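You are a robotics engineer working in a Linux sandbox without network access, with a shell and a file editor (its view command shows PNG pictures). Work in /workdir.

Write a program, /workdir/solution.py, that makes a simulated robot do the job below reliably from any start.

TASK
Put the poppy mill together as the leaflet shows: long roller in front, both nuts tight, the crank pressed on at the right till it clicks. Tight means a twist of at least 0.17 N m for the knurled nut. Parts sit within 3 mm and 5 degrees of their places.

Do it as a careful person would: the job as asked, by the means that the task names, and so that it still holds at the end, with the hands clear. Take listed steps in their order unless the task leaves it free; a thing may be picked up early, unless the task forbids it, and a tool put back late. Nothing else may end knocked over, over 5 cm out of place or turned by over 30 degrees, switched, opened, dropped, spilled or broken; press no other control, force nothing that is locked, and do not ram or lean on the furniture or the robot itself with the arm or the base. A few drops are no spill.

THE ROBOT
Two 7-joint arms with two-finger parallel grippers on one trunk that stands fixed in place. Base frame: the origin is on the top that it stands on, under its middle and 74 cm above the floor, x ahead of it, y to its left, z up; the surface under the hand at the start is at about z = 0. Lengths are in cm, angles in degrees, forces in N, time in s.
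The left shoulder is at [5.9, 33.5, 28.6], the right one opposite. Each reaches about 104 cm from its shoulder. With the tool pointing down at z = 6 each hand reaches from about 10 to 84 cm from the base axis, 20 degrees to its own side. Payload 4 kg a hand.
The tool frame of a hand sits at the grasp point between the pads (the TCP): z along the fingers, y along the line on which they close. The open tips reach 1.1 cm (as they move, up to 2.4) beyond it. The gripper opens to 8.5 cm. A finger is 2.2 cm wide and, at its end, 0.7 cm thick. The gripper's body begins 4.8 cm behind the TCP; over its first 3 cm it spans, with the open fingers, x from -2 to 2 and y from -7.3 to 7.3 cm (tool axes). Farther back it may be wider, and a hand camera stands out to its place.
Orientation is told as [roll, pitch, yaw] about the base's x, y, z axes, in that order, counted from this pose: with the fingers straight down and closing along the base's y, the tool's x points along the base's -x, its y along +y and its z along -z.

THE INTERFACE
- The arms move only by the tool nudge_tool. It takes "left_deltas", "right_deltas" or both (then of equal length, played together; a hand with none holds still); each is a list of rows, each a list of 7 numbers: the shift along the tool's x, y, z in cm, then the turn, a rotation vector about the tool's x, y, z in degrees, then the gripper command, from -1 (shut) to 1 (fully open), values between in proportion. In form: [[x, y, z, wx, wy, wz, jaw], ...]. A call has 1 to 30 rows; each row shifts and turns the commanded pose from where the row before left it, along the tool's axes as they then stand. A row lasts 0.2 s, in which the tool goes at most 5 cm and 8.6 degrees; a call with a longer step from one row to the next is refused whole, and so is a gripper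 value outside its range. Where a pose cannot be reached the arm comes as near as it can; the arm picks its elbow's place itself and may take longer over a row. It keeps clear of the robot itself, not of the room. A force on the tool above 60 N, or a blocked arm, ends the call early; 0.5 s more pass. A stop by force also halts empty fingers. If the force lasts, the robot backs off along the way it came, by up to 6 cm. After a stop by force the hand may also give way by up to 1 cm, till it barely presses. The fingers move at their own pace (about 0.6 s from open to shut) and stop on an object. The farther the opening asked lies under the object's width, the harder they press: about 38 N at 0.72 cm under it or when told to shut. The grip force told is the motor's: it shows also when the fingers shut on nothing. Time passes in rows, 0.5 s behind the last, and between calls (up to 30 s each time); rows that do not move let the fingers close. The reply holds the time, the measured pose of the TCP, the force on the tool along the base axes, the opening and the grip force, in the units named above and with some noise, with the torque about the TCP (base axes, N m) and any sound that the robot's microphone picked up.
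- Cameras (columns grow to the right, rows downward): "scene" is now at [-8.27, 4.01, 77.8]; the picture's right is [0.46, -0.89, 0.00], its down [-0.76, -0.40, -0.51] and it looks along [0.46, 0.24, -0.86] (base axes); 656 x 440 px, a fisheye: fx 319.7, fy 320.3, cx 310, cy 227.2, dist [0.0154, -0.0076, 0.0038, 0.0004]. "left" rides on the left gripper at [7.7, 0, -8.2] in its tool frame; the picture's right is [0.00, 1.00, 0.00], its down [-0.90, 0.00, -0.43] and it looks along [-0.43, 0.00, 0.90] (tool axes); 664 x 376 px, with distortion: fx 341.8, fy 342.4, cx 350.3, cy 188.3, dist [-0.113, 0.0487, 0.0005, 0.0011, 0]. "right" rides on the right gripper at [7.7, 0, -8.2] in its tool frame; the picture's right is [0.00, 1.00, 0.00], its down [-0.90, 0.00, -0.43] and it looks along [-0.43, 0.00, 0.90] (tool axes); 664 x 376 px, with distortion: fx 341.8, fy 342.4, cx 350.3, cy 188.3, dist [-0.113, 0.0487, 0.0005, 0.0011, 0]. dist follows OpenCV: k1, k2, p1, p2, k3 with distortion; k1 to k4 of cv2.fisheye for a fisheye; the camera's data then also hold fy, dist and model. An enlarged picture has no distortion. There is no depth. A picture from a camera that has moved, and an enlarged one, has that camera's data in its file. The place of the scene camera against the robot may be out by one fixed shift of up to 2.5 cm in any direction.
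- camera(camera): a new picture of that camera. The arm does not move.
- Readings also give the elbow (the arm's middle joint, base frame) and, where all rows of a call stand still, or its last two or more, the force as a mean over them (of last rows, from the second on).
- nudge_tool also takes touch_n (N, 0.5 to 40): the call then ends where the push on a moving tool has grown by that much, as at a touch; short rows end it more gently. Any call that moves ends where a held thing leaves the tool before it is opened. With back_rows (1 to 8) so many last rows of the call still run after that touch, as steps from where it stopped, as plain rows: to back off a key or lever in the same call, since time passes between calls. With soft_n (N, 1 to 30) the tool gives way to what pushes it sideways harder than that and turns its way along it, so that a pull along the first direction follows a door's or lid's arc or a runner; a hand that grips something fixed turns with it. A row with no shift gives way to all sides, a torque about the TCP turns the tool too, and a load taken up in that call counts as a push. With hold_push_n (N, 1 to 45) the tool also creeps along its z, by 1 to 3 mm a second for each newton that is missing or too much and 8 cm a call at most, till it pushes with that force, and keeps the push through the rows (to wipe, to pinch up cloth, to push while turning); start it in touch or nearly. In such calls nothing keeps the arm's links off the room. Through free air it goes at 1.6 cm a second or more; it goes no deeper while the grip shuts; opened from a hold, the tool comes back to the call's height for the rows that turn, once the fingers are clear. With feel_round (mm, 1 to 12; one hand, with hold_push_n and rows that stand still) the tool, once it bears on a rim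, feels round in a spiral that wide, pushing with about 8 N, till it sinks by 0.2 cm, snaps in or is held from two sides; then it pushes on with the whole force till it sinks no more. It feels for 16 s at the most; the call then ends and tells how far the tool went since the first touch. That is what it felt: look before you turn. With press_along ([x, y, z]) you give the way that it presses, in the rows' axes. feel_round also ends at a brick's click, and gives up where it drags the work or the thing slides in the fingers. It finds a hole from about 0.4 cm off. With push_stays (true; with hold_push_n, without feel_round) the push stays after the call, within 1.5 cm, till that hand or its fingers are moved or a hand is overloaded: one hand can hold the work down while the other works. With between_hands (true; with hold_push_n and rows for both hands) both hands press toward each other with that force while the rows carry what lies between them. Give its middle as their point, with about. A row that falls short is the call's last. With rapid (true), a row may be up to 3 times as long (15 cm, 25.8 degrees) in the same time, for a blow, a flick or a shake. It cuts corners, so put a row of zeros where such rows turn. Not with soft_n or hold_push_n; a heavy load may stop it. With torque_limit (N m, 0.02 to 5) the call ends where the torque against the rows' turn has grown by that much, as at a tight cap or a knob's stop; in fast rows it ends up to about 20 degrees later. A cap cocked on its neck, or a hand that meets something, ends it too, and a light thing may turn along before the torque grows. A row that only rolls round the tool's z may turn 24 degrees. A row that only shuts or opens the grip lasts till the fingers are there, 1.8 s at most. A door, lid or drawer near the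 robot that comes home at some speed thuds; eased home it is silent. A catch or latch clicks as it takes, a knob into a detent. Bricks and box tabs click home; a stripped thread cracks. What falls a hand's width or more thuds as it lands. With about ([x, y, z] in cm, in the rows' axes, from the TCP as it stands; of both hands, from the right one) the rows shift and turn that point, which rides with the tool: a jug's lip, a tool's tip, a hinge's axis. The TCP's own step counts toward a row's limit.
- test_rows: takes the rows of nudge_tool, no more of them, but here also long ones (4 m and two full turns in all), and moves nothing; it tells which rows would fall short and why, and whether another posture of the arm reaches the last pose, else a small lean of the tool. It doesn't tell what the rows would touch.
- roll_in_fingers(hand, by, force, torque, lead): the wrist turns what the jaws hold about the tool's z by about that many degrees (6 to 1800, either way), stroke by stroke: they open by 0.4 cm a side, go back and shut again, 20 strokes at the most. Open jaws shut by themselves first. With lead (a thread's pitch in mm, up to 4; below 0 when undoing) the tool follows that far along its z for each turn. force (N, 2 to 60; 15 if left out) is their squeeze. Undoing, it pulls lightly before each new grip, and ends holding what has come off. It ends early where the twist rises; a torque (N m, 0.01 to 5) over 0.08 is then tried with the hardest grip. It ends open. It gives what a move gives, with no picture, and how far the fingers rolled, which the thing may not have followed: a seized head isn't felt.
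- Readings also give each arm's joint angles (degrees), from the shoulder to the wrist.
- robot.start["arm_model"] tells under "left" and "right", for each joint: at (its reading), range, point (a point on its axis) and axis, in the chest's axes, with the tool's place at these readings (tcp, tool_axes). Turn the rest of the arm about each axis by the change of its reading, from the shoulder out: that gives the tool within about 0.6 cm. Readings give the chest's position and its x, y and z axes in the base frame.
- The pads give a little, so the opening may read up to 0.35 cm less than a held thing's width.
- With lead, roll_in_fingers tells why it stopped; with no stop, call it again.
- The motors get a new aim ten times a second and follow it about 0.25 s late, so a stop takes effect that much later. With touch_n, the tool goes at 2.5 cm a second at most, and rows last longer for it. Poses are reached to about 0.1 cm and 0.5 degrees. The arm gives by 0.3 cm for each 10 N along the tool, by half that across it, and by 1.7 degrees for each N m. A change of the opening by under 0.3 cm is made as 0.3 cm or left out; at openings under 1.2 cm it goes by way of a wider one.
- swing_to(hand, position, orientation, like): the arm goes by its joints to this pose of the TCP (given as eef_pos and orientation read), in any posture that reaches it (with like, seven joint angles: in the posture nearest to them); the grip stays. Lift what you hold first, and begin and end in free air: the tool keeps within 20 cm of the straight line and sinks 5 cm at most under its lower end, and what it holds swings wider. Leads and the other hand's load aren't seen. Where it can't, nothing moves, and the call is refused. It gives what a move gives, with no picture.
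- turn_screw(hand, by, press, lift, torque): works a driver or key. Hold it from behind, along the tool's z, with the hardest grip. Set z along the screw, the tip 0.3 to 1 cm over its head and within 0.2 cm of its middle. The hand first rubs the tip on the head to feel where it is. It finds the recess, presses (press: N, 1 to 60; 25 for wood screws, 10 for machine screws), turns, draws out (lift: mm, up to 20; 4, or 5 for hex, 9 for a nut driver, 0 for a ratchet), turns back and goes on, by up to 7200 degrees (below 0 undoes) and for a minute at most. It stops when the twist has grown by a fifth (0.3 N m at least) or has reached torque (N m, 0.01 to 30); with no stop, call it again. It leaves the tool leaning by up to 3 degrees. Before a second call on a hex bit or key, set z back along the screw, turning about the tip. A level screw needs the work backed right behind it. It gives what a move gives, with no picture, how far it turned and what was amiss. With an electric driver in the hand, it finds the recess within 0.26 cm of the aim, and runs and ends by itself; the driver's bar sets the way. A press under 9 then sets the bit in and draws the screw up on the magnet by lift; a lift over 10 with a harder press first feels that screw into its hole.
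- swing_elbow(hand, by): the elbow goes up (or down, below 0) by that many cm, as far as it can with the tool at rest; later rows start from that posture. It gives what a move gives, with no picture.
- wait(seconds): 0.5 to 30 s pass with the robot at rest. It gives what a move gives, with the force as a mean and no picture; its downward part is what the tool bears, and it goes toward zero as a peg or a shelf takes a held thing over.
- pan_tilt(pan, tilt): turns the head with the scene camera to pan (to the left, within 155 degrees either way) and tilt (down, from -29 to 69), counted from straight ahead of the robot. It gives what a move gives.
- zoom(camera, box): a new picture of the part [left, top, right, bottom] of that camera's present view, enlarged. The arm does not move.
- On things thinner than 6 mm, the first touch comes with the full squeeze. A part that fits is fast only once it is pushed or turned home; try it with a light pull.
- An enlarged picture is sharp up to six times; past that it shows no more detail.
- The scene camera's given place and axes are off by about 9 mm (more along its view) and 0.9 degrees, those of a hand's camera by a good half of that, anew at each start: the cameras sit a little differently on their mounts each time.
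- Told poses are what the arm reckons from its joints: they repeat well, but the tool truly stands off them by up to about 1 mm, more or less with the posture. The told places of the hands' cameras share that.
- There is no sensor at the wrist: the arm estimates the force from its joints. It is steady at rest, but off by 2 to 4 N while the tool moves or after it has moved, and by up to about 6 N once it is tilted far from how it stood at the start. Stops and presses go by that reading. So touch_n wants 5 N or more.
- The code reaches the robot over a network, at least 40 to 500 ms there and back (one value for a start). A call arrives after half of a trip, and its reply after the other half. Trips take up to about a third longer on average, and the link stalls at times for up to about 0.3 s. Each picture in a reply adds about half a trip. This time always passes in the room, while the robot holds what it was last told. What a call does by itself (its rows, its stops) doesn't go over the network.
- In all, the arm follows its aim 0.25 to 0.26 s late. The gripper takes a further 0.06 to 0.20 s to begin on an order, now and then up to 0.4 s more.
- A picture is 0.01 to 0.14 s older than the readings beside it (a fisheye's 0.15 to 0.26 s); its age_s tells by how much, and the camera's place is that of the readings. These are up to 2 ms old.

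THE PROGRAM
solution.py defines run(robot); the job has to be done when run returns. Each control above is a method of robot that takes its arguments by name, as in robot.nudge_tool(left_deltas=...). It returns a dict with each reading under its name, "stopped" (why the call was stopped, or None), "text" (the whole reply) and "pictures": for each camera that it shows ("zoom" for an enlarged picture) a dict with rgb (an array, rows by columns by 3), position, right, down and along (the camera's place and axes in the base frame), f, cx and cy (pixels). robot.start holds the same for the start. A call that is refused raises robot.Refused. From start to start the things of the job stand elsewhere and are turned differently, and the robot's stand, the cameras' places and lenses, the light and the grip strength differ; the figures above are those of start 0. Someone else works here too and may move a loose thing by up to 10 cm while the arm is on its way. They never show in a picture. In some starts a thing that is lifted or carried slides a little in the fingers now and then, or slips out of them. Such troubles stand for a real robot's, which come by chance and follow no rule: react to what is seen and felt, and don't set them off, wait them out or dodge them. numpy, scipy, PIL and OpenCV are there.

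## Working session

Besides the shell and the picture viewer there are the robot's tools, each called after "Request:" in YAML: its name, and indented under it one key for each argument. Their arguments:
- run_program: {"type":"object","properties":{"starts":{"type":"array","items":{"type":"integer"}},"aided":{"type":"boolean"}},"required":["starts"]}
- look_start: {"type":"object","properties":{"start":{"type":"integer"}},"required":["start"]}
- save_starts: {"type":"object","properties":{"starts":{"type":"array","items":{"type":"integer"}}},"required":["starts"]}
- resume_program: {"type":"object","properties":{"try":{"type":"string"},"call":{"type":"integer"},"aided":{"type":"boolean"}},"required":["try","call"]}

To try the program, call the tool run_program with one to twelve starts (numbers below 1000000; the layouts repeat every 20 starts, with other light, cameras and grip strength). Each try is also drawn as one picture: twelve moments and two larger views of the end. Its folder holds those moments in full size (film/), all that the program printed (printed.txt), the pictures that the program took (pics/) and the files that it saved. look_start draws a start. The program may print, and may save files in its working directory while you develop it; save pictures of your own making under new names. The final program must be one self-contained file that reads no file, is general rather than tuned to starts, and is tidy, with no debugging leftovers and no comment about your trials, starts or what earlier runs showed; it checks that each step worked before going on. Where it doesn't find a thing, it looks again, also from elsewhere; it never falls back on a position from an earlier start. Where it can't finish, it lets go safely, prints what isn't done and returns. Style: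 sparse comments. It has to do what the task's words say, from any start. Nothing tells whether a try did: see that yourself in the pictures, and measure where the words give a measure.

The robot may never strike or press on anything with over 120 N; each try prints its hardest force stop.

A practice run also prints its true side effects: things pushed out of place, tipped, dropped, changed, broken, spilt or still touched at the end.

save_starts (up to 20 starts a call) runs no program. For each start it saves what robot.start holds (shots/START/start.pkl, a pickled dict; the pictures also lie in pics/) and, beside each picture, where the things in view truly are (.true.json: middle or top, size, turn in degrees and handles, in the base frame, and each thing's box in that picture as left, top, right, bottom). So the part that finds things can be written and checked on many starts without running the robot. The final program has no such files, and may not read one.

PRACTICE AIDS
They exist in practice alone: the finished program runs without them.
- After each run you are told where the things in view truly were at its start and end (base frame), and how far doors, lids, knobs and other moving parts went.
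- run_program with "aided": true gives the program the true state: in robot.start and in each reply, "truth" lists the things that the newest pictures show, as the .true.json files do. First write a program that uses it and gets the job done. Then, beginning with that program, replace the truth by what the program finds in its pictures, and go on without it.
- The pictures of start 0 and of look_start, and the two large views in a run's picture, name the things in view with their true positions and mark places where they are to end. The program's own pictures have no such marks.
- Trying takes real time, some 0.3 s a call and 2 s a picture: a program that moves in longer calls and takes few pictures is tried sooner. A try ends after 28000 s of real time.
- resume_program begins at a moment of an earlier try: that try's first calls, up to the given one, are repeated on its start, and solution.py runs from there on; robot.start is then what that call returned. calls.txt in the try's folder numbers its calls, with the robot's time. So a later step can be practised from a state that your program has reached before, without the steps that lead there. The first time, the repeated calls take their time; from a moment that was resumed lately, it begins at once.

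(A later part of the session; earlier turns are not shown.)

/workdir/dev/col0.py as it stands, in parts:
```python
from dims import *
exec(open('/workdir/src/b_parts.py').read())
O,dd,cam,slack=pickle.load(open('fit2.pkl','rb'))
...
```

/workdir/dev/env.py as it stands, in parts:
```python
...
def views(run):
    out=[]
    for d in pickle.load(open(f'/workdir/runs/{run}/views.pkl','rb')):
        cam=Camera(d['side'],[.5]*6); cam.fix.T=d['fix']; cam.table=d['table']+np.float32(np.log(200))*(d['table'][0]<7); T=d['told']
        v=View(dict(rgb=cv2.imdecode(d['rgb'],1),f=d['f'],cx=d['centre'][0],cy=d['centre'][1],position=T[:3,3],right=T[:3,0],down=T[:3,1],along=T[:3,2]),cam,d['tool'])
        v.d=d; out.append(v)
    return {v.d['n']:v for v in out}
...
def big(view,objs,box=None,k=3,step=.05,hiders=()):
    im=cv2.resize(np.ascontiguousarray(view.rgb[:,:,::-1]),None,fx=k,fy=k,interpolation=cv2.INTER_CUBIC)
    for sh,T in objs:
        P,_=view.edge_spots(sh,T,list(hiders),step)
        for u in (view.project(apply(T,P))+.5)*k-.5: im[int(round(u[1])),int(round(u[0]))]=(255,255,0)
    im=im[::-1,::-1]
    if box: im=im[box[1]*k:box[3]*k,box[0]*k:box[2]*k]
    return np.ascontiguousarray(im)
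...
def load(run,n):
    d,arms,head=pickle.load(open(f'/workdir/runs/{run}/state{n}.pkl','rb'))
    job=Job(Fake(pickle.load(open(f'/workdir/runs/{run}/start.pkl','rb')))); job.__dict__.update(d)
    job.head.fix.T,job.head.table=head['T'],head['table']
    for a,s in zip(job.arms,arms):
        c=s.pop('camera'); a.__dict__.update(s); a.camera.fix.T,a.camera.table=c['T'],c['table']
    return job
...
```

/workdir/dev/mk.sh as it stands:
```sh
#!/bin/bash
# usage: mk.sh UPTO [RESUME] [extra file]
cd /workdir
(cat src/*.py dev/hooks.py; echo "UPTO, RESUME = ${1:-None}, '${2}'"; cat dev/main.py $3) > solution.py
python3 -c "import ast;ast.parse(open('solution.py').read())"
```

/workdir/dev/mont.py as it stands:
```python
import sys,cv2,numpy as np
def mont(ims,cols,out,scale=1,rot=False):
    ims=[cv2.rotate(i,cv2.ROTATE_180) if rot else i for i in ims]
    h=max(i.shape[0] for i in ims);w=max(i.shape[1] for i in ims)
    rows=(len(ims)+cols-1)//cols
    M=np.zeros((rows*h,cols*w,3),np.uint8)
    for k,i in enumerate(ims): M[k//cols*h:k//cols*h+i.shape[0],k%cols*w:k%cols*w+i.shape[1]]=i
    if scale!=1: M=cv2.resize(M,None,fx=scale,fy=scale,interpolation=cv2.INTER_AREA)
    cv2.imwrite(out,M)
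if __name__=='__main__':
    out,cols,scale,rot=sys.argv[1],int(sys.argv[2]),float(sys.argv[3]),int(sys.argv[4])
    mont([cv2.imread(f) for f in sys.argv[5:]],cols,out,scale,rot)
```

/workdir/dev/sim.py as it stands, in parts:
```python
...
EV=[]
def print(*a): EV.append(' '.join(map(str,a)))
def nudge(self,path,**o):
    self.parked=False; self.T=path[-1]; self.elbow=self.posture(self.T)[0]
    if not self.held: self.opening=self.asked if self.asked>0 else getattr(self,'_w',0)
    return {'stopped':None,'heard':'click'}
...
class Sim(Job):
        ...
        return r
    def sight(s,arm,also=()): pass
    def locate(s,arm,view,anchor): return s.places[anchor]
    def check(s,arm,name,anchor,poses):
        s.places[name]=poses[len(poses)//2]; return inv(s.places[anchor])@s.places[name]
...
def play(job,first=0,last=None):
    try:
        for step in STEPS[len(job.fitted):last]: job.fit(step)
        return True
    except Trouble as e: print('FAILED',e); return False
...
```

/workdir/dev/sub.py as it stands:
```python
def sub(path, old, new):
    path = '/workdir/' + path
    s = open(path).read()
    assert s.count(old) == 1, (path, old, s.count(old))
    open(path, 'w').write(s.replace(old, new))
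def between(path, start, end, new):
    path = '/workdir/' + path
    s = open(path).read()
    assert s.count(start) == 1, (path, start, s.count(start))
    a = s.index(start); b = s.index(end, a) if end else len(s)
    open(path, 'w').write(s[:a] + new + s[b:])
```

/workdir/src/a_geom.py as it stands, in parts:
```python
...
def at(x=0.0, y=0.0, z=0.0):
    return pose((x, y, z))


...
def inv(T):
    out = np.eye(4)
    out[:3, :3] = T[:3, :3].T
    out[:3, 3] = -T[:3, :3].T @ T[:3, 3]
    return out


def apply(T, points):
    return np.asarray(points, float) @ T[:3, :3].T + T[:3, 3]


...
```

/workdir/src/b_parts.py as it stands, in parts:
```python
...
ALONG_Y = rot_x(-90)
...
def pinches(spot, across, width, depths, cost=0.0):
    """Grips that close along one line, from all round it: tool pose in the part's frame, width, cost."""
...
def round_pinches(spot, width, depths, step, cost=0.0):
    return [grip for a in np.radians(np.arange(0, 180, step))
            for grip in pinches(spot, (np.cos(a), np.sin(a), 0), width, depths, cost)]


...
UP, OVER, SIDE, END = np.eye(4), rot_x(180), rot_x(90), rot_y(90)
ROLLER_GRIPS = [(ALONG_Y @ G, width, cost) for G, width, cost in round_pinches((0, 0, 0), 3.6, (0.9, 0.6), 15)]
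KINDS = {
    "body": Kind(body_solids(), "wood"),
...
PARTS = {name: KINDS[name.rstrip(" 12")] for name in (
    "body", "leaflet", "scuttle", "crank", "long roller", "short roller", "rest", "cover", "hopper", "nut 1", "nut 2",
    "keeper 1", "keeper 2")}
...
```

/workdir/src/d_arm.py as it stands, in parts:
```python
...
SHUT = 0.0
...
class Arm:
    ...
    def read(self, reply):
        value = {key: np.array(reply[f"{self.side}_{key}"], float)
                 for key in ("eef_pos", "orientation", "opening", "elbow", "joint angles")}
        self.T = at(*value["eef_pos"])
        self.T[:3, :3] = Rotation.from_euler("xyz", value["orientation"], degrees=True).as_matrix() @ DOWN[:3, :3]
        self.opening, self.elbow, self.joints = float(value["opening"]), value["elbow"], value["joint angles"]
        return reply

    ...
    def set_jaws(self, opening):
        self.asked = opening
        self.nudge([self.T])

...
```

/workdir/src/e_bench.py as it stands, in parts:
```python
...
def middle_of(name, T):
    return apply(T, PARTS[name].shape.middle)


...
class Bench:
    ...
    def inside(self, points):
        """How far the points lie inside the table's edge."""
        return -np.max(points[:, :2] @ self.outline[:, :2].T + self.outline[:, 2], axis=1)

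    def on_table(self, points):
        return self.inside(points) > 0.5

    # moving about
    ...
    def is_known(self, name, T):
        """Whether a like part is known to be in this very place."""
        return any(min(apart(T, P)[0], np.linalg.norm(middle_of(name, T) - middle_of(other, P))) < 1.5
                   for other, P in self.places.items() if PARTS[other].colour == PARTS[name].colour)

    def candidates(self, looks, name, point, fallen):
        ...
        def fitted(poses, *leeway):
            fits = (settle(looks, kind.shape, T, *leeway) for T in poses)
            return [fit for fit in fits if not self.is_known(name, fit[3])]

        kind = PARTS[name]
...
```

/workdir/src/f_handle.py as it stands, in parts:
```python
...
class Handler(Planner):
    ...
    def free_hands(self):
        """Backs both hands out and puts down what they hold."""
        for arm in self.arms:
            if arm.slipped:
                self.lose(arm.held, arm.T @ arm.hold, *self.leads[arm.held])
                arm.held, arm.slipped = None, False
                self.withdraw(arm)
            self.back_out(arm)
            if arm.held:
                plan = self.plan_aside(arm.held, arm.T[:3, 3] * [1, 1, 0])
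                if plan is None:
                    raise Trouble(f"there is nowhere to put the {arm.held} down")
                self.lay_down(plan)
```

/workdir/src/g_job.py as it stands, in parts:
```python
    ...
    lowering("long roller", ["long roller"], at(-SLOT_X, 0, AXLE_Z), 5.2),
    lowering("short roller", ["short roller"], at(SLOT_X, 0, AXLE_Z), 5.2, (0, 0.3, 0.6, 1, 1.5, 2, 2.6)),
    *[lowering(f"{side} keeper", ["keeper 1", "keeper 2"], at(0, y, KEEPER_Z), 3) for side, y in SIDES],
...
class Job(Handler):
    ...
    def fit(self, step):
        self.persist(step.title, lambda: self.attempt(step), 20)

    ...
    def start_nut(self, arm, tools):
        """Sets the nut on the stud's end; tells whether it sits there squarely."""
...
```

```bash
cd /workdir; for r in 032_start230 033_start300 033_start303 034_start308 034_start311 034_start312 036_start316 036_start407; do echo == $r; grep -B14 "keeper . has slid" runs/$r/say.txt | grep "choose\|sight hold\|anchor\|jaws" | cut -c1-180; done
```

```text
== 032_start230
[148 224s]   sight hold [ 0.55 -0.03 -0.27] [-0.31  4.9  -0.64]
[148 224s]   anchor [-0.02 -0.03 -0.02  0.   -0.    0.07]
== 033_start300
[140 234s] choose keeper 2 left w 2.4 open 4.6 pick [39.8  41.05  4.69] tilt 0 roll 218 play 16 put [39.78 -5.72 14.89] tilt 0 roll 131 play 50 0.1s
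[149 249s]   jaws 0.0 2.41 F [-0.6, 0.4, 0.6]
[155 257s]   sight hold [ 0.14 -0.01 -0.21] [ 0.02  1.06 -0.27]
[155 257s]   anchor [-0.    0.05 -0.04 -0.   -0.01 -0.02]
== 033_start303
[113 169s] choose keeper 1 left w 2.4 open 4.6 pick [33.99 18.35  4.69] tilt 0 roll 215 play 12 put [39.7   0.72 14.89] tilt 0 roll 136 play 45 0.3s
[122 181s]   jaws 0.0 2.39 F [0.3, 1.2, 0.7]
[128 187s]   sight hold [ 0.48  0.05 -0.39] [0.64 3.7  0.96]
[128 187s]   anchor [-0.01 -0.11 -0.02  0.01 -0.   -0.05]
== 034_start308
[173 314s] choose keeper 1 right w 2.4 open 4.6 pick [49.9   1.97  4.69] tilt 0 roll 223 play 42 put [39.75 -4.41 14.89] tilt 0 roll 220 play 43 0.2s
[183 336s]   jaws 0.0 2.41 F [-0.9, -0.6, 2.7]
[189 344s]   sight hold [ 0.38  0.03 -0.3 ] [0.43 1.89 0.53]
[189 344s]   anchor [-0.03  0.03 -0.06 -0.   -0.01 -0.05]
== 034_start311
[132 233s] choose keeper 1 left w 2.4 open 4.6 pick [ 27.62 -16.09   4.7 ] tilt 0 roll 144 play 39 put [60.81  4.69 14.89] tilt 0 roll 63 play 34 0.1s
[139 244s]   jaws 0.0 2.39 F [-0.8, 0.2, 1.3]
[145 254s]   sight hold [ 0.24 -0.03 -0.22] [-0.27  2.51 -0.77]
[145 254s]   anchor [ 0.13  0.11 -0.04 -0.01  0.   -0.02]
== 034_start312
[122 213s]   jaws 0.0 2.4 F [1.2, 0.1, 0.7]
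[128 221s]   sight hold [-0.82  0.   -0.59] [  0.23 -21.59  -0.38]
[128 221s]   anchor [-0.02  0.   -0.05  0.01 -0.01 -0.04]
== 036_start316
[210 317s]   jaws 0.0 2.39 F [0.2, 1.3, 3.2]
[216 324s]   sight hold [-0.66 -0.   -0.65] [ -0.13 -21.36   0.3 ]
[216 324s]   anchor [ 0.1  -0.07 -0.01  0.01  0.01 -0.09]
== 036_start407
[145 294s] choose keeper 2 left w 2.4 open 4.6 pick [46.59 34.25  4.7 ] tilt 0 roll 166 play 23 put [ 39.75 -15.74  14.89] tilt 0 roll 125 play 43 0.1s
[154 310s]   jaws 0.0 2.39 F [0.7, 1.3, -0.4]
[160 321s]   sight hold [ 0.2  -0.   -0.15] [ 0.   -4.18 -0.23]
[160 321s]   anchor [ 0.02 -0.03 -0.02  0.    0.    0.02]
```

```bash
cd /workdir; export OMP_NUM_THREADS=1 OPENBLAS_NUM_THREADS=1; cp -r src /tmp/src_bak_036; cat > /tmp/e.py <<'E'
exec(open('/workdir/dev/sub.py').read())
sub('src/b_parts.py','''ROLLER_GRIPS = [(ALONG_Y @ G, width, cost) for G, width, cost in round_pinches((0, 0, 0), 3.6, (0.9, 0.6), 15)]
''','''ROLLER_GRIPS = ([(ALONG_Y @ G, width, cost) for G, width, cost in round_pinches((0, 0, 0), 3.6, (0.9, 0.6), 15)]
                + pinches((0, 0, 0), (0, 1, 0), 7.8, (-0.58,), 2))
''')
sub('src/e_bench.py','''        return self.inside(points) > 0.5
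''','''        x, y, _ = np.abs(apply(inv(self.places.get("leaflet", at(-99))), points)).T
        return (self.inside(points) > 0.5) & ((x > 10) | (y > 21))
''')
sub('src/e_bench.py','''            return [fit for fit in fits if not self.is_known(name, fit[3])]
''','''            return [fit for fit in fits if self.on_table(middle_of(name, fit[3])[None])[0] and not self.is_known(name, fit[3])]
''')
E
python3 /tmp/e.py; cat > /tmp/a.py <<'E'
exec(open('/workdir/dev/sim.py').read())
job=load('036_start314',228); job.__class__=Sim; job.truth={}
job.places['short roller']=job.leads['short roller'][0]
t=time.time(); print(play(job,0,3)); builtins.print(EV,time.time()-t)
E
python3 /tmp/a.py
```

```text
['True'] 0.9643492698669434
```

```bash
cd /workdir; grep -H "choose short roller [lr]" runs/03[2-6]*/say.txt | sed -E 's/runs.(.*).say.txt.*short roller ([a-z]*) .*put \[ *([-0-9.]+) +([-0-9.]+) +([-0-9.]+) *\] tilt ([0-9]+).*/\5 \6 \2/' | sort | uniq -c
```

```text
     11 10.84 45 left
      5 10.84 45 right
      1 11.72 30 left
      1 11.87 30 left
     12 12.12 30 left
      3 12.12 30 right
      1 12.37 30 left
      1 12.8 15 left
      1 3.53 0 left
      1 3.55 0 left
```

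```bash
cd /workdir; export OMP_NUM_THREADS=1 OPENBLAS_NUM_THREADS=1; cat > /tmp/e.py <<'E'
exec(open('/workdir/dev/sub.py').read())
sub('src/g_job.py','(0, 0.3, 0.6, 1, 1.5, 2, 2.6)','(0, 0.3, 0.6, 1, 1.5)')
E
python3 /tmp/e.py; python3 /tmp/a.py; (python3 dev/sim2.py 0 70 > /tmp/s2a.txt 2>&1 &) ; (python3 dev/sim2.py 70 140 > /tmp/s2b.txt 2>&1 &); sleep 560; cat /tmp/s2a.txt /tmp/s2b.txt | wc -l; grep -h "BAD" /tmp/s2a.txt /tmp/s2b.txt | cut -c1-200
```

```text
['lay sho [20.  6.] [0]', '59s', 'True'] 62.841999530792236
Still running in the background as job /tmp/bash_jobs.1000/e4ee62fa4ac7 (pid 17512).
```

```bash
cd /workdir; cat /tmp/bash_jobs.1000/e4ee62fa4ac7/stdout | tail -30; pgrep -af sim2; cat /tmp/s2a.txt /tmp/s2b.txt | wc -l; diff -r /tmp/src_bak_036 src
```

```text
15 BAD L 18 nut 2 lie 2 [20. 13.] 8s lay nut [48. 43.] [1] | 3s | lay nut [48. 42.] [0] | 2s | ! the nut 2 doesn't go home | lay nut [46. 18.] [0] | ! the nut 2 doesn't go home | lay nut [48. 30.] [0]
16 BAD L 11 nut 1 lie 2 [36.  9.] 7s lay nut [ 47. -24.] [1] | 3s | lay nut [ 48. -24.] [0] | 2s | ! the nut 1 doesn't go home | lay nut [28. -4.] [0] | ! the nut 1 doesn't go home | lay nut [48. 24.]
23 BAD L 1 nut 2 lie 1 [15. 24.] 4s lay nut [48. 32.] [0] | 2s | ! the nut 2 doesn't go home | lay nut [48. 44.] [0] | ! the nut 2 doesn't go home | lay nut [20.  8.] [0] | ! the nut 2 doesn't go home
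27 BAD L 1 nut 2 lie 0 [23. 28.] 2s ! the nut 2 doesn't go home | lay nut [ 40. -58.] [0] | ! the nut 2 doesn't go home | lay nut [20.  8.] [0] | ! the nut 2 doesn't go home | ! there is nowhere to pu
39 BAD L 19 nut 1 lie 0 [38. 12.] 3s ! the nut 1 doesn't go home | lay nut [48. 24.] [0] | ! the nut 1 doesn't go home | lay nut [48. 36.] [0] | ! the nut 1 doesn't go home | lay nut [46. 48.] [0] | !
43 BAD L 10 nut 2 lie 1 [22. 10.] 5s lay nut [48. 24.] [0] | 2s | ! the nut 2 doesn't go home | lay nut [48. 36.] [0] | ! the nut 2 doesn't go home | lay nut [22.  8.] [0] | ! the nut 2 doesn't go hom
45 BAD L 18 nut 1 lie 2 [22.  4.] 8s lay nut [21.  8.] [1] | 3s | lay nut [48. 30.] [0] | 2s | ! the nut 1 doesn't go home | lay nut [46. 18.] [0] | ! the nut 1 doesn't go home | lay nut [48. 42.] [0]
52 BAD L 19 nut 2 lie 0 [32.  8.] 8s lay nut [48. 24.] [0] | 5s | ! the nut 2 doesn't go home | lay nut [48. 36.] [0] | ! the nut 2 doesn't go home | lay nut [46. 48.] [0] | ! the nut 2 doesn't go hom
57 BAD L 2 nut 2 lie 2 [48. -2.] 9s lay hop [20. 14.] [0] | 3s | lay nut [48. 23.] [1] | 2s | lay nut [48. 24.] [0] | 2s | ! the nut 2 doesn't go home | lay nut [48. 36.] [0] | ! the nut 2 doesn't go 
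59 BAD L 15 nut 1 lie 2 [34. 21.] 6s lay nut [48. 25.] [1] | 2s | lay nut [48. 26.] [0] | 2s | ! the nut 1 doesn't go home | lay nut [48. 38.] [0] | ! the nut 1 doesn't go home | lay nut [46. 50.] [0]
62 BAD L 9 nut 2 lie 1 [ 30. -20.] 4s lay nut [46. 18.] [0] | 2s | ! the nut 2 doesn't go home | lay nut [48. 30.] [0] | ! the nut 2 doesn't go home | lay nut [48. 42.] [0] | ! the nut 2 doesn't go ho
63 BAD L 9 nut 1 lie 2 [43. 17.] 7s lay nut [48. 43.] [1] | 3s | lay nut [48. 24.] [0] | 2s | ! the nut 1 doesn't go home | lay nut [46. 18.] [0] | ! the nut 1 doesn't go home | lay nut [48. 30.] [0] 
69 BAD L 2 nut 1 lie 2 [35.  8.] 6s lay nut [48. 25.] [1] | 2s | lay nut [48. 24.] [0] | 2s | ! the nut 1 doesn't go home | lay nut [48. 36.] [0] | ! the nut 1 doesn't go home | lay nut [46. 48.] [0] 
86 BAD L 19 nut 2 lie 0 [46.  7.] 4s ! the nut 2 doesn't go home | lay nut [42. 12.] [0] | ! the nut 2 doesn't go home | lay nut [48. 24.] [0] | ! the nut 2 doesn't go home | lay nut [48. 36.] [0] | !
87 BAD L 12 nut 1 lie 0 [41.  8.] 2s ! the nut 1 doesn't go home | lay nut [22.  8.] [0] | ! the nut 1 doesn't go home | lay nut [38. 20.] [0] | ! the nut 1 doesn't go home | ! there is nowhere to put
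89 BAD L 17 nut 1 lie 0 [40.  4.] 3s ! the nut 1 doesn't go home | lay nut [46. 18.] [0] | ! the nut 1 doesn't go home | lay nut [48. 30.] [0] | ! the nut 1 doesn't go home | lay nut [48. 42.] [0] | !
92 BAD L 9 nut 2 lie 2 [27.  9.] 7s lay nut [48. 43.] [1] | 3s | lay nut [48. 24.] [0] | 2s | ! the nut 2 doesn't go home | lay nut [46. 18.] [0] | ! the nut 2 doesn't go home | lay nut [48. 30.] [0] 
95 BAD L 9 nut 1 lie 0 [45.  4.] 3s ! the nut 1 doesn't go home | lay nut [46. 18.] [0] | ! the nut 1 doesn't go home | lay nut [48. 30.] [0] | ! the nut 1 doesn't go home | lay nut [48. 42.] [0] | ! 
97 BAD L 3 nut 2 lie 0 [29.  3.] 9s lay nut [20.  8.] [0] | 6s | ! the nut 2 doesn't go home | lay nut [ 40. -58.] [0] | ! the nut 2 doesn't go home | lay nut [48. 24.] [0] | ! the nut 2 doesn't go ho
99 BAD L 19 nut 1 lie 2 [44. -8.] 7s lay nut [48. 23.] [1] | 3s | lay nut [48. 24.] [0] | 2s | ! the nut 1 doesn't go home | lay nut [48. 36.] [0] | ! the nut 1 doesn't go home | lay nut [46. 48.] [0]
105 BAD L 6 nut 2 lie 2 [42.  8.] 8s lay nut [48. 31.] [1] | 3s | lay nut [48. 30.] [0] | 2s | ! the nut 2 doesn't go home | lay nut [40. 18.] [0] | ! the nut 2 doesn't go home | lay nut [ 42. -56.] [
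107 BAD L 3 nut 2 lie 2 [49.  1.] 9s lay hop [20. 14.] [0] | 3s | lay nut [48. 23.] [1] | 2s | lay nut [48. 24.] [0] | 2s | ! the nut 2 doesn't go home | lay nut [48. 36.] [0] | ! the nut 2 doesn't go
109 BAD L 11 nut 1 lie 0 [39.  8.] 4s ! the nut 1 doesn't go home | lay nut [28. -4.] [0] | ! the nut 1 doesn't go home | lay nut [48. 24.] [0] | ! the nut 1 doesn't go home | lay nut [ 44. -12.] [0] 
110 BAD L 12 cover lie 1 [ 57. -10.] 1s ! neither hand can get hold of the cover
121 BAD L 6 nut 2 lie 1 [33.  4.] 5s lay nut [48. 30.] [0] | 2s | ! the nut 2 doesn't go home | lay nut [40. 18.] [0] | ! the nut 2 doesn't go home | lay nut [ 42. -56.] [0] | ! the nut 2 doesn't go h
123 BAD L 1 nut 2 lie 1 [33. 25.] 5s lay nut [48. 32.] [0] | 2s | ! the nut 2 doesn't go home | lay nut [48. 44.] [0] | ! the nut 2 doesn't go home | lay nut [20.  8.] [0] | ! the nut 2 doesn't go hom
128 BAD L 14 nut 2 lie 2 [39. 14.] 7s lay nut [48. 27.] [1] | 3s | lay nut [48. 26.] [0] | 2s | ! the nut 2 doesn't go home | lay nut [48. 38.] [0] | ! the nut 2 doesn't go home | lay nut [22.  8.] [0
131 BAD L 9 nut 2 lie 0 [34. 19.] 3s ! the nut 2 doesn't go home | lay nut [46. 18.] [0] | ! the nut 2 doesn't go home | lay nut [48. 30.] [0] | ! the nut 2 doesn't go home | lay nut [48. 42.] [0] | !
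135 BAD L 10 nut 1 lie 2 [31. 11.] 7s lay nut [48. 25.] [1] | 3s | lay nut [48. 24.] [0] | 2s | ! the nut 1 doesn't go home | lay nut [48. 36.] [0] | ! the nut 1 doesn't go home | lay nut [40. 14.] [0
138 BAD L 13 nut 1 lie 2 [34. 17.] 8s lay nut [54. 41.] [1] | 3s | lay nut [48. 30.] [0] | 2s | ! the nut 1 doesn't go home | lay nut [46. 18.] [0] | ! the nut 1 doesn't go home | lay nut [20. 10.] [0
140
diff -r /tmp/src_bak_036/b_parts.py src/b_parts.py
112c112,113
< ROLLER_GRIPS = [(ALONG_Y @ G, width, cost) for G, width, cost in round_pinches((0, 0, 0), 3.6, (0.9, 0.6), 15)]
---
> ROLLER_GRIPS = ([(ALONG_Y @ G, width, cost) for G, width, cost in round_pinches((0, 0, 0), 3.6, (0.9, 0.6), 15)]
>                 + pinches((0, 0, 0), (0, 1, 0), 7.8, (-0.58,), 2))
diff -r /tmp/src_bak_036/e_bench.py src/e_bench.py
56c56,57
<         return self.inside(points) > 0.5
---
>         x, y, _ = np.abs(apply(inv(self.places.get("leaflet", at(-99))), points)).T
>         return (self.inside(points) > 0.5) & ((x > 10) | (y > 21))
297c298
<             return [fit for fit in fits if not self.is_known(name, fit[3])]
---
>             return [fit for fit in fits if self.on_table(middle_of(name, fit[3])[None])[0] and not self.is_known(name, fit[3])]
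diff -r /tmp/src_bak_036/g_job.py src/g_job.py
28c28
<     lowering("short roller", ["short roller"], at(SLOT_X, 0, AXLE_Z), 5.2, (0, 0.3, 0.6, 1, 1.5, 2, 2.6)),
---
>     lowering("short roller", ["short roller"], at(SLOT_X, 0, AXLE_Z), 5.2, (0, 0.3, 0.6, 1, 1.5)),
```

```bash
cd /workdir; export OMP_NUM_THREADS=1 OPENBLAS_NUM_THREADS=1; python3 - <<'E'
exec(open('/workdir/dev/sub.py').read())
sub('dev/sim.py',"    def sight(s,arm,also=()): pass\n","    def sight(s,arm,also=()): pass\n    def start_nut(s,arm,tools): arm.nudge([tools[-1]]); return True\n")
E
grep -h "BAD" /tmp/s2a.txt /tmp/s2b.txt | grep -v "doesn't go home" | cut -c1-200; echo; grep -h OK /tmp/s2a.txt /tmp/s2b.txt | awk '{for(i=1;i<=NF;i++) if($i ~ /^[0-9]+s$/){v=$i+0; if(v>30) print; break}}' | cut -c1-150
```

```text
14 BAD L 3 hopper lie 2 [26. -6.] 3s ! neither hand can get hold of the hopper
110 BAD L 12 cover lie 1 [ 57. -10.] 1s ! neither hand can get hold of the cover

2 OK  L 16 short roller lie 0 [ 21. -28.] 47s lay sho [50. 30.] [0] | 44s
12 OK  L 12 short roller lie 0 [ 30. -17.] 75s lay sho [20.  2.] [0] | 72s
29 OK  L 18 scuttle lie 2 [22.  8.] 42s lay scu [47. 26.] [2] | 21s | lay scu [49. 24.] [0] | 20s
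47 OK  L 2 crank lie 1 [ 16. -27.] 37s lay cra [47. 28.] [1] | 37s
53 OK  L 15 scuttle lie 3 [14. -4.] 60s lay scu [48. 40.] [4] | 31s | lay scu [46. 49.] [0] | 28s
71 OK  L 19 short roller lie 0 [ 22. -13.] 62s lay sho [48. 28.] [0] | 58s
80 OK  L 18 crank lie 0 [ 10. -52.] 37s lay cra [45. 14.] [0] | 36s
85 OK  L 14 scuttle lie 4 [21.  4.] 33s lay scu [55. 42.] [4] | 16s | lay scu [55. 41.] [0] | 16s
91 OK  L 14 short roller lie 0 [ 12. -23.] 64s lay sho [ 40. -58.] [0] | 61s
113 OK  L 6 scuttle lie 3 [36.  6.] 41s lay scu [60. 34.] [4] | 20s | lay scu [49. 37.] [0] | 19s
127 OK  L 10 scuttle lie 3 [23. -0.] 39s lay scu [58. 44.] [4] | 19s | lay scu [51. 33.] [0] | 18s
```

```bash
cd /workdir; dev/mk.sh 4 036_start314/state228.pkl; grep -n "^228\|^227\|^229" runs/036_start314/calls.txt | cut -c1-120
```

```text
227:227 374.5 s nudge_tool
228:228 374.5 s zoom
229:229 378.1 s test_rows
```

Request:
resume_program:
  try: "036_start314"
  call: 228

```text
start 314: the program ran to its end; ended at 540 s after 104 calls; force stops 0; side effects: none; picture: runs/037_start314/film.png
truly, at the start (base frame, cm): meal scuttle middle [17.5, 17.1, 2.5], turned -80.0 degrees; long roller middle [25.6, -26.5, 2.8], turned 32.0 degrees; short roller middle [18.8, -29.2, 2.8], turned 32.0 degrees; axle keeper middle [25.2, -11.5, 1.6], turned 76.0 degrees; axle keeper middle [30.7, 23.3, 1.6], turned -36.0 degrees; seed hopper middle [49.5, 8.0, 4.3], turned 49.0 degrees; hopper cover middle [40.8, -34.4, 1.8], turned -2.0 degrees; knurled nut middle [31.8, 14.2, 0.8], turned -105.0 degrees; knurled nut middle [40.5, 28.6, 0.8], turned -79.0 degrees; mill crank middle [25.2, -42.1, 1.1], turned 91.0 degrees; leaflet middle [62.7, -29.3, 13.3], turned -85.0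 degrees; roller rest middle [21.9, -27.2, 1.6], turned -58.0 degrees
truly, at the end (base frame, cm): meal scuttle middle [38.3, -10.0, 3.7], turned -90.0 degrees; long roller middle [37.9, -11.3, 9.6], turned 0.0 degrees; short roller middle [41.7, -9.9, 9.6], turned -180.0 degrees; axle keeper middle [39.8, -4.2, 11.8], turned 90.0 degrees; axle keeper middle [30.7, 23.3, 1.6], turned -36.0 degrees; seed hopper middle [49.5, 8.0, 4.3], turned 49.0 degrees; hopper cover middle [40.8, -34.4, 1.8], turned -2.0 degrees; knurled nut middle [31.8, 14.2, 0.8], turned -105.0 degrees; knurled nut middle [40.5, 28.6, 0.8], turned -79.0 degrees; mill crank middle [25.2, -42.1, 1.1], turned 91.0 degrees
[259] LAY short roller [20.  6.] [0]
[269] short roller: the short roller isn't where it was
[330] END
```

```bash
cd /workdir; grep -v "travel\|choose.*NONE" runs/037_start314/say.txt | head -60 | cut -c1-190
```

```text
[228 0s] ==== STEP short roller
[228 0s] FIND AGAIN
[237 379s]   find scene short roller 0.65 [ 12.76 -32.96   2.78   0.     0.    17.48]
[249 396s]   looks 3 at [ 12.76 -32.96   2.78]
[249 396s]   cand short roller False [241.66   0.76   0.95] [ 12.92 -33.24   1.77  -0.    -0.    18.96] 2.1s
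[249 396s]   cand short roller False [17.38  0.36  0.92] [ 13.75 -32.93   1.79  -0.    -0.     4.15] 2.1s
[249 396s]   cand short roller False [-14.16   0.31   0.99] [ 13.98 -33.07   2.72  -0.    -0.    30.52] 2.1s
[249 396s] MAKE WAY short roller
[249 396s] choose short roller left w 7.8 open 8.5 pick [ 13.89 -32.91   3.54] tilt 30 roll 108 play 30 put [48.   42.    3.85] tilt 0 roll 102 play 24 0.1s
[249 396s] choose short roller left w 7.8 open 8.5 pick [ 13.89 -32.91   3.54] tilt 30 roll 108 play 30 put [20.    6.    3.85] tilt 0 roll 87 play 9 0.1s
[254 436s]   match inspect short roller [0.72 1.  ]
[254 436s]   inspect short roller [ 12.94 -33.24   1.68   0.03   0.01  18.81] moved [0.09 0.15]
[257 441s]   feel short -0.03 err [-0.07 -0.01  0.03 -0.07 -0.09 -0.06] F [-1.0, -1.2, 1.9]
[258 442s]   jaws 0.0 7.77 F [-0.7, -1.0, 1.7]
[259 444s] PRINT LAY short roller [20.  6.] [0]
[264 450s]   match sight short roller [0.89 0.84]
[264 450s]   sight hold [0.04 0.01 0.03] [ 0.07  0.23 -0.04]
[266 454s]   feel short 0.11 err [-0.01 -0.04 -0.11 -0.03  0.03 -0.14] F [0.5, -0.3, -0.5]
[267 455s]   jaws 8.5 8.53 F [0.3, -0.2, 1.6]
[269 457s]   match inspect short roller [0.04 1.  ]
[269 457s] PRINT short roller: the short roller isn't where it was
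[269 457s] FIND AGAIN
[278 461s]   find scene short roller 0.66 [22.39  7.29  1.8  -0.   -0.   26.21]
[287 478s]   straighten left [-52.1  12.  -40.2  76.9   7.3  93.6  63. ] [-21.4   8.9  -0.7  77.7  -0.2  93.5  70.8]
[290 484s]   looks 3 at [22.39  7.29  1.8 ]
[290 484s]   cand short roller False [250.89   0.74   0.96] [22.55  7.46  1.77 -0.   -0.   29.9 ] 2.0s
[290 484s]   cand short roller False [37.43  0.39  0.97] [22.03  7.04  1.83 -0.   -0.   42.17] 2.0s
[290 484s]   cand short roller False [-16.44   0.3    0.92] [23.03  5.8   1.8  -0.   -0.    9.94] 2.0s
[290 484s] choose short roller right w 3.6 open 5.800000000000001 pick [22.55  7.46  3.56] tilt 0 roll 128 play 25 put [ 42.55 -10.01  12.12] tilt 30 roll 109 play 31 2.4s
[293 490s]   match inspect short roller [0.84 1.  ]
[293 490s]   inspect short roller [22.55  7.4   1.73  0.08  0.02 30.15] moved [0.06 0.26]
[296 494s]   feel short -0.06 err [-0.01  0.06  0.06 -0.1  -0.09 -0.05] F [-0.6, 0.0, 1.3]
[297 495s]   jaws 0.0 3.59 F [-0.7, 1.0, 0.2]
[303 502s]   match sight short roller [0.79 0.74]
[303 502s]   sight hold [ 0.04 -0.    0.05] [ 0.   -0.01 -0.06]
[303 502s]   match <lambda> body [0.84 0.62]
[303 502s]   anchor [-0.01  0.01  0.01  0.   -0.04  0.07]
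[306 506s]   feel short -0.09 err [ 0.01 -0.05  0.13 -0.16 -0.26  0.1 ] F [-1.6, 0.2, -1.3]
[307 507s]   jaws 5.59 5.61 F [-2.8, -0.9, 1.4]
[309 509s]   match <lambda> body [0.79 0.85]
[309 509s]   anchor [-0.05 -0.01 -0.01  0.    0.    0.11]
[309 509s]   match check short roller [0.94 0.42]
[309 509s] CHECK short roller [ 1.96  0.12  9.65  0.85 29.83 -0.31]
[309 509s] ==== STEP left keeper
[309 509s] choose keeper 1 left w 2.4 open 4.6 pick [ 25.17 -11.57   4.69] tilt 0 roll 307 play 32 put [39.78 -4.32 14.89] tilt 0 roll 312 play 28 0.2s
[314 518s]   match inspect keeper [0.95 1.  ]
[314 518s]   inspect keeper 1 [ 25.17 -11.48   0.01   0.07  -0.01 166.31] moved [0.09 0.1 ]
[317 522s]   feel short 0.01 err [-0.01  0.06 -0.01 -0.1  -0.05  0.01] F [0.6, 0.6, 1.4]
[318 523s]   jaws 0.0 2.39 F [0.6, 0.3, 1.8]
[324 530s]   match sight keeper [0.62 0.64]
[324 530s]   sight hold [ 0.17 -0.01  0.14] [-0.16  1.09 -0.32]
[324 530s]   match <lambda> body [0.81 0.22]
[324 530s]   anchor [ 0.06  0.06 -0.02  0.    0.01  0.07]
[327 533s]   feel short 0.19 err [ 0.05 -0.02 -0.2  -0.05  0.18  0.09] F [-2.5, 0.3, 7.4]
[328 534s]   jaws 4.390000000000001 4.41 F [-0.3, -0.8, 2.1]
[330 536s]   match <lambda> body [0.82 0.65]
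[330 536s]   anchor [ 0.07  0.07 -0.07  0.01  0.01  0.01]
[330 536s]   match check keeper [0.85 0.94]
[330 536s] CHECK keeper 1 [ -0.03   5.73  10.23   1.24   0.01 179.83]
[330 536s] PRINT END
```

```bash
cd /workdir; python3 - <<'E'
exec(open('/workdir/dev/sub.py').read())
sub('src/f_handle.py','''                arm.held, arm.slipped = None, False
''','''                arm.held, arm.slipped = None, False
                arm.set_jaws(SHUT)
''')
E
awk '/STEP long roller/{f=1} /STEP short roller/{f=0} f' runs/036_start316/say.txt | grep -v "travel\|choose.*NONE\|lambda" | head -90 | cut -c1-170
```

```text
[70 130s] ==== STEP long roller
[70 130s] choose long roller left w 3.6 open 5.800000000000001 pick [ 24.97 -19.99   4.22] tilt 0 roll 235 play 42 put [32.8  -0.05 11.07] tilt 0 roll 219 play 35 0.5s
[73 139s]   straighten right [-11.2   9.9  42.8  78.8  -6.8  93.8  42. ] [-49.6   9.3  -5.7  77.4   1.2  93.4  33. ]
[77 146s]   match inspect long roller [0.66 0.99]
[77 146s]   inspect long roller [ 25.11 -19.97   2.7    0.05  -0.02 -33.98] moved [0.14 1.17]
[80 151s]   feel short -0.02 err [-0.05 -0.04  0.02  0.19 -0.05  0.02] F [0.1, 1.0, 2.0]
[81 152s]   jaws 0.0 3.56 F [-0.1, 0.0, 2.8]
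[87 158s]   match sight long roller [0.6  0.74]
[87 158s]   match sight long roller [0.51 0.77]
[87 158s]   match sight long roller [0.51 0.76]
[87 158s]   match sight long roller [0.48 0.8 ]
[87 158s]   match sight long roller [0.5  0.71]
[87 158s]   match sight long roller [0.58 0.75]
[87 158s]   match sight long roller [0.55 0.76]
[87 158s]   match sight long roller [0.54 0.72]
[87 158s]   match sight long roller [0.51 0.88]
[87 158s]   match sight long roller [0.5  0.62]
[87 158s]   sight hold [ 0.09  0.06 -0.  ] [-0.1   0.39 -1.3 ]
[87 158s]   anchor [ 0.09 -0.   -0.03 -0.03 -0.   -0.27]
[90 162s]   feel short 2.76 err [-0.04 -0.08 -2.76  0.   -0.04 -0.17] F [0.4, 1.0, -1.2]
[90 162s] PRINT caught long roller
[94 164s]   match sight long roller [0.62 0.74]
[94 164s]   sight hold [ 0.    0.02 -0.  ] [-0.09 -1.63 -0.29]
[94 164s]   anchor [ 0.08  0.01 -0.04 -0.03 -0.   -0.29]
[97 168s]   feel short 2.79 err [ 0.07 -0.06 -2.79  0.02 -0.27 -0.08] F [1.9, -0.2, -0.9]
[97 168s] PRINT caught long roller
[101 170s]   match sight long roller [0.62 0.73]
[101 170s]   sight hold [ 0.02  0.   -0.1 ] [-0.07 -0.62 -0.08]
[101 170s]   anchor [ 0.07 -0.01 -0.02 -0.02 -0.   -0.28]
[104 174s]   feel short 2.88 err [ 0.13 -0.03 -2.88  0.14 -0.09 -0.05] F [0.4, -0.9, 0.5]
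[104 174s] PRINT caught long roller
[108 176s]   match sight long roller [0.61 0.74]
[108 176s]   sight hold [ 0.01 -0.   -0.02] [-0.06 -0.43 -0.24]
[108 176s]   anchor [ 0.05  0.04 -0.05 -0.01 -0.   -0.23]
[111 180s]   feel short 2.96 err [ 0.07 -0.   -2.96 -0.13 -0.01  0.05] F [0.8, -1.6, -0.8]
[111 180s] PRINT caught long roller
[115 182s]   match sight long roller [0.62 0.74]
[115 182s]   sight hold [-0.01  0.01 -0.02] [-0.06 -0.51  0.08]
[115 182s]   anchor [ 0.1   0.   -0.03 -0.01 -0.   -0.3 ]
[118 184s]   feel short 4.25 err [ 0.37 -0.01 -4.24 -0.19 -0.12 -0.04] F [0.9, -2.4, -2.4]
[118 184s] PRINT caught long roller
[122 186s]   match sight long roller [0.63 0.74]
[122 186s]   sight hold [-0.01  0.    0.06] [-0.08 -0.12  0.13]
[122 186s]   anchor [ 0.07 -0.   -0.02 -0.02 -0.01 -0.26]
[125 189s]   feel short 4.25 err [ 0.1  -0.05 -4.25 -0.16  0.04 -0.28] F [2.5, 1.8, 0.7]
[125 189s] PRINT caught long roller
[126 190s] PRINT long roller: the long roller doesn't go home
[126 190s] choose long roller left w 3.53 open 3.53 pick [32.92 -0.26 16.22] tilt 3 roll 223 play 40 put [48.67 32.85  3.21] tilt 3 roll 215 play 18 0.1s
[126 190s] PRINT LAY long roller [49. 33.] [0]
[131 196s]   match sight long roller [0.64 0.74]
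[131 196s]   sight hold [-0.03 -0.02  0.05] [-0.07  0.19  0.45]
[133 200s]   feel short 0.12 err [-0.02 -0.07 -0.12  0.19  0.06  0.13] F [-0.1, 0.2, 3.5]
[134 201s]   jaws 5.529999999999999 5.55 F [-0.4, -0.4, 2.4]
[136 202s]   match inspect long roller [0.74 1.  ]
[136 202s]   inspect long roller [48.8  32.79  1.7   0.06 -0.2  59.04] moved [0.02 0.84]
[136 202s] choose long roller left w 3.6 open 5.800000000000001 pick [48.8  32.78  3.2 ] tilt 0 roll 30 play 10 put [32.8  -0.05 11.07] tilt 0 roll 39 play 19 0.0s
[139 208s]   match inspect long roller [0.76 1.  ]
[139 208s]   inspect long roller [48.9  32.81  1.67  0.15 -0.16 58.5 ] moved [0.11 0.55]
[142 213s]   feel short 0.03 err [-0.02 -0.01 -0.03  0.3  -0.05  0.1 ] F [0.0, -1.7, 3.5]
[143 214s]   jaws 0.0 3.53 F [-1.4, -0.9, 1.2]
[149 222s]   match sight long roller [0.78 0.72]
[149 222s]   sight hold [ 0.05 -0.    0.02] [-0.02  0.05  0.02]
[149 222s]   anchor [ 0.16 -0.07 -0.05  0.    0.03 -0.25]
[152 227s]   feel short 0.12 err [ 0.   -0.   -0.12  0.15  0.14 -0.12] F [1.2, -0.5, -0.2]
[153 228s]   jaws 5.529999999999999 5.55 F [-0.3, -1.4, 0.5]
[155 230s]   anchor [ 0.17 -0.07 -0.05  0.03  0.03 -0.22]
[155 230s]   match check long roller [0.73 0.65]
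[155 230s] CHECK long roller [-1.84 -0.07  9.65  0.44 -0.28  0.75]
```

```bash
cd /workdir; export OMP_NUM_THREADS=1 OPENBLAS_NUM_THREADS=1; cat > /tmp/a.py <<'E'
exec(open('/workdir/dev/env.py').read())
V=views('036_start316')
ims=[]
for n,m in ((87,94),(149,155)):
    v=V[n]; hold=V[m].d['hold']
    ims.append(big(v,[(PARTS['long roller'].shape,v.tool@hold)],k=2,step=.25)); print(v.rgb.shape)
cv2.imwrite('/tmp/a.png',np.vstack([cv2.resize(i,(1300,736)) for i in ims]))
E
python3 /tmp/a.py
```

```text
(377, 664, 3)
(377, 664, 3)
```

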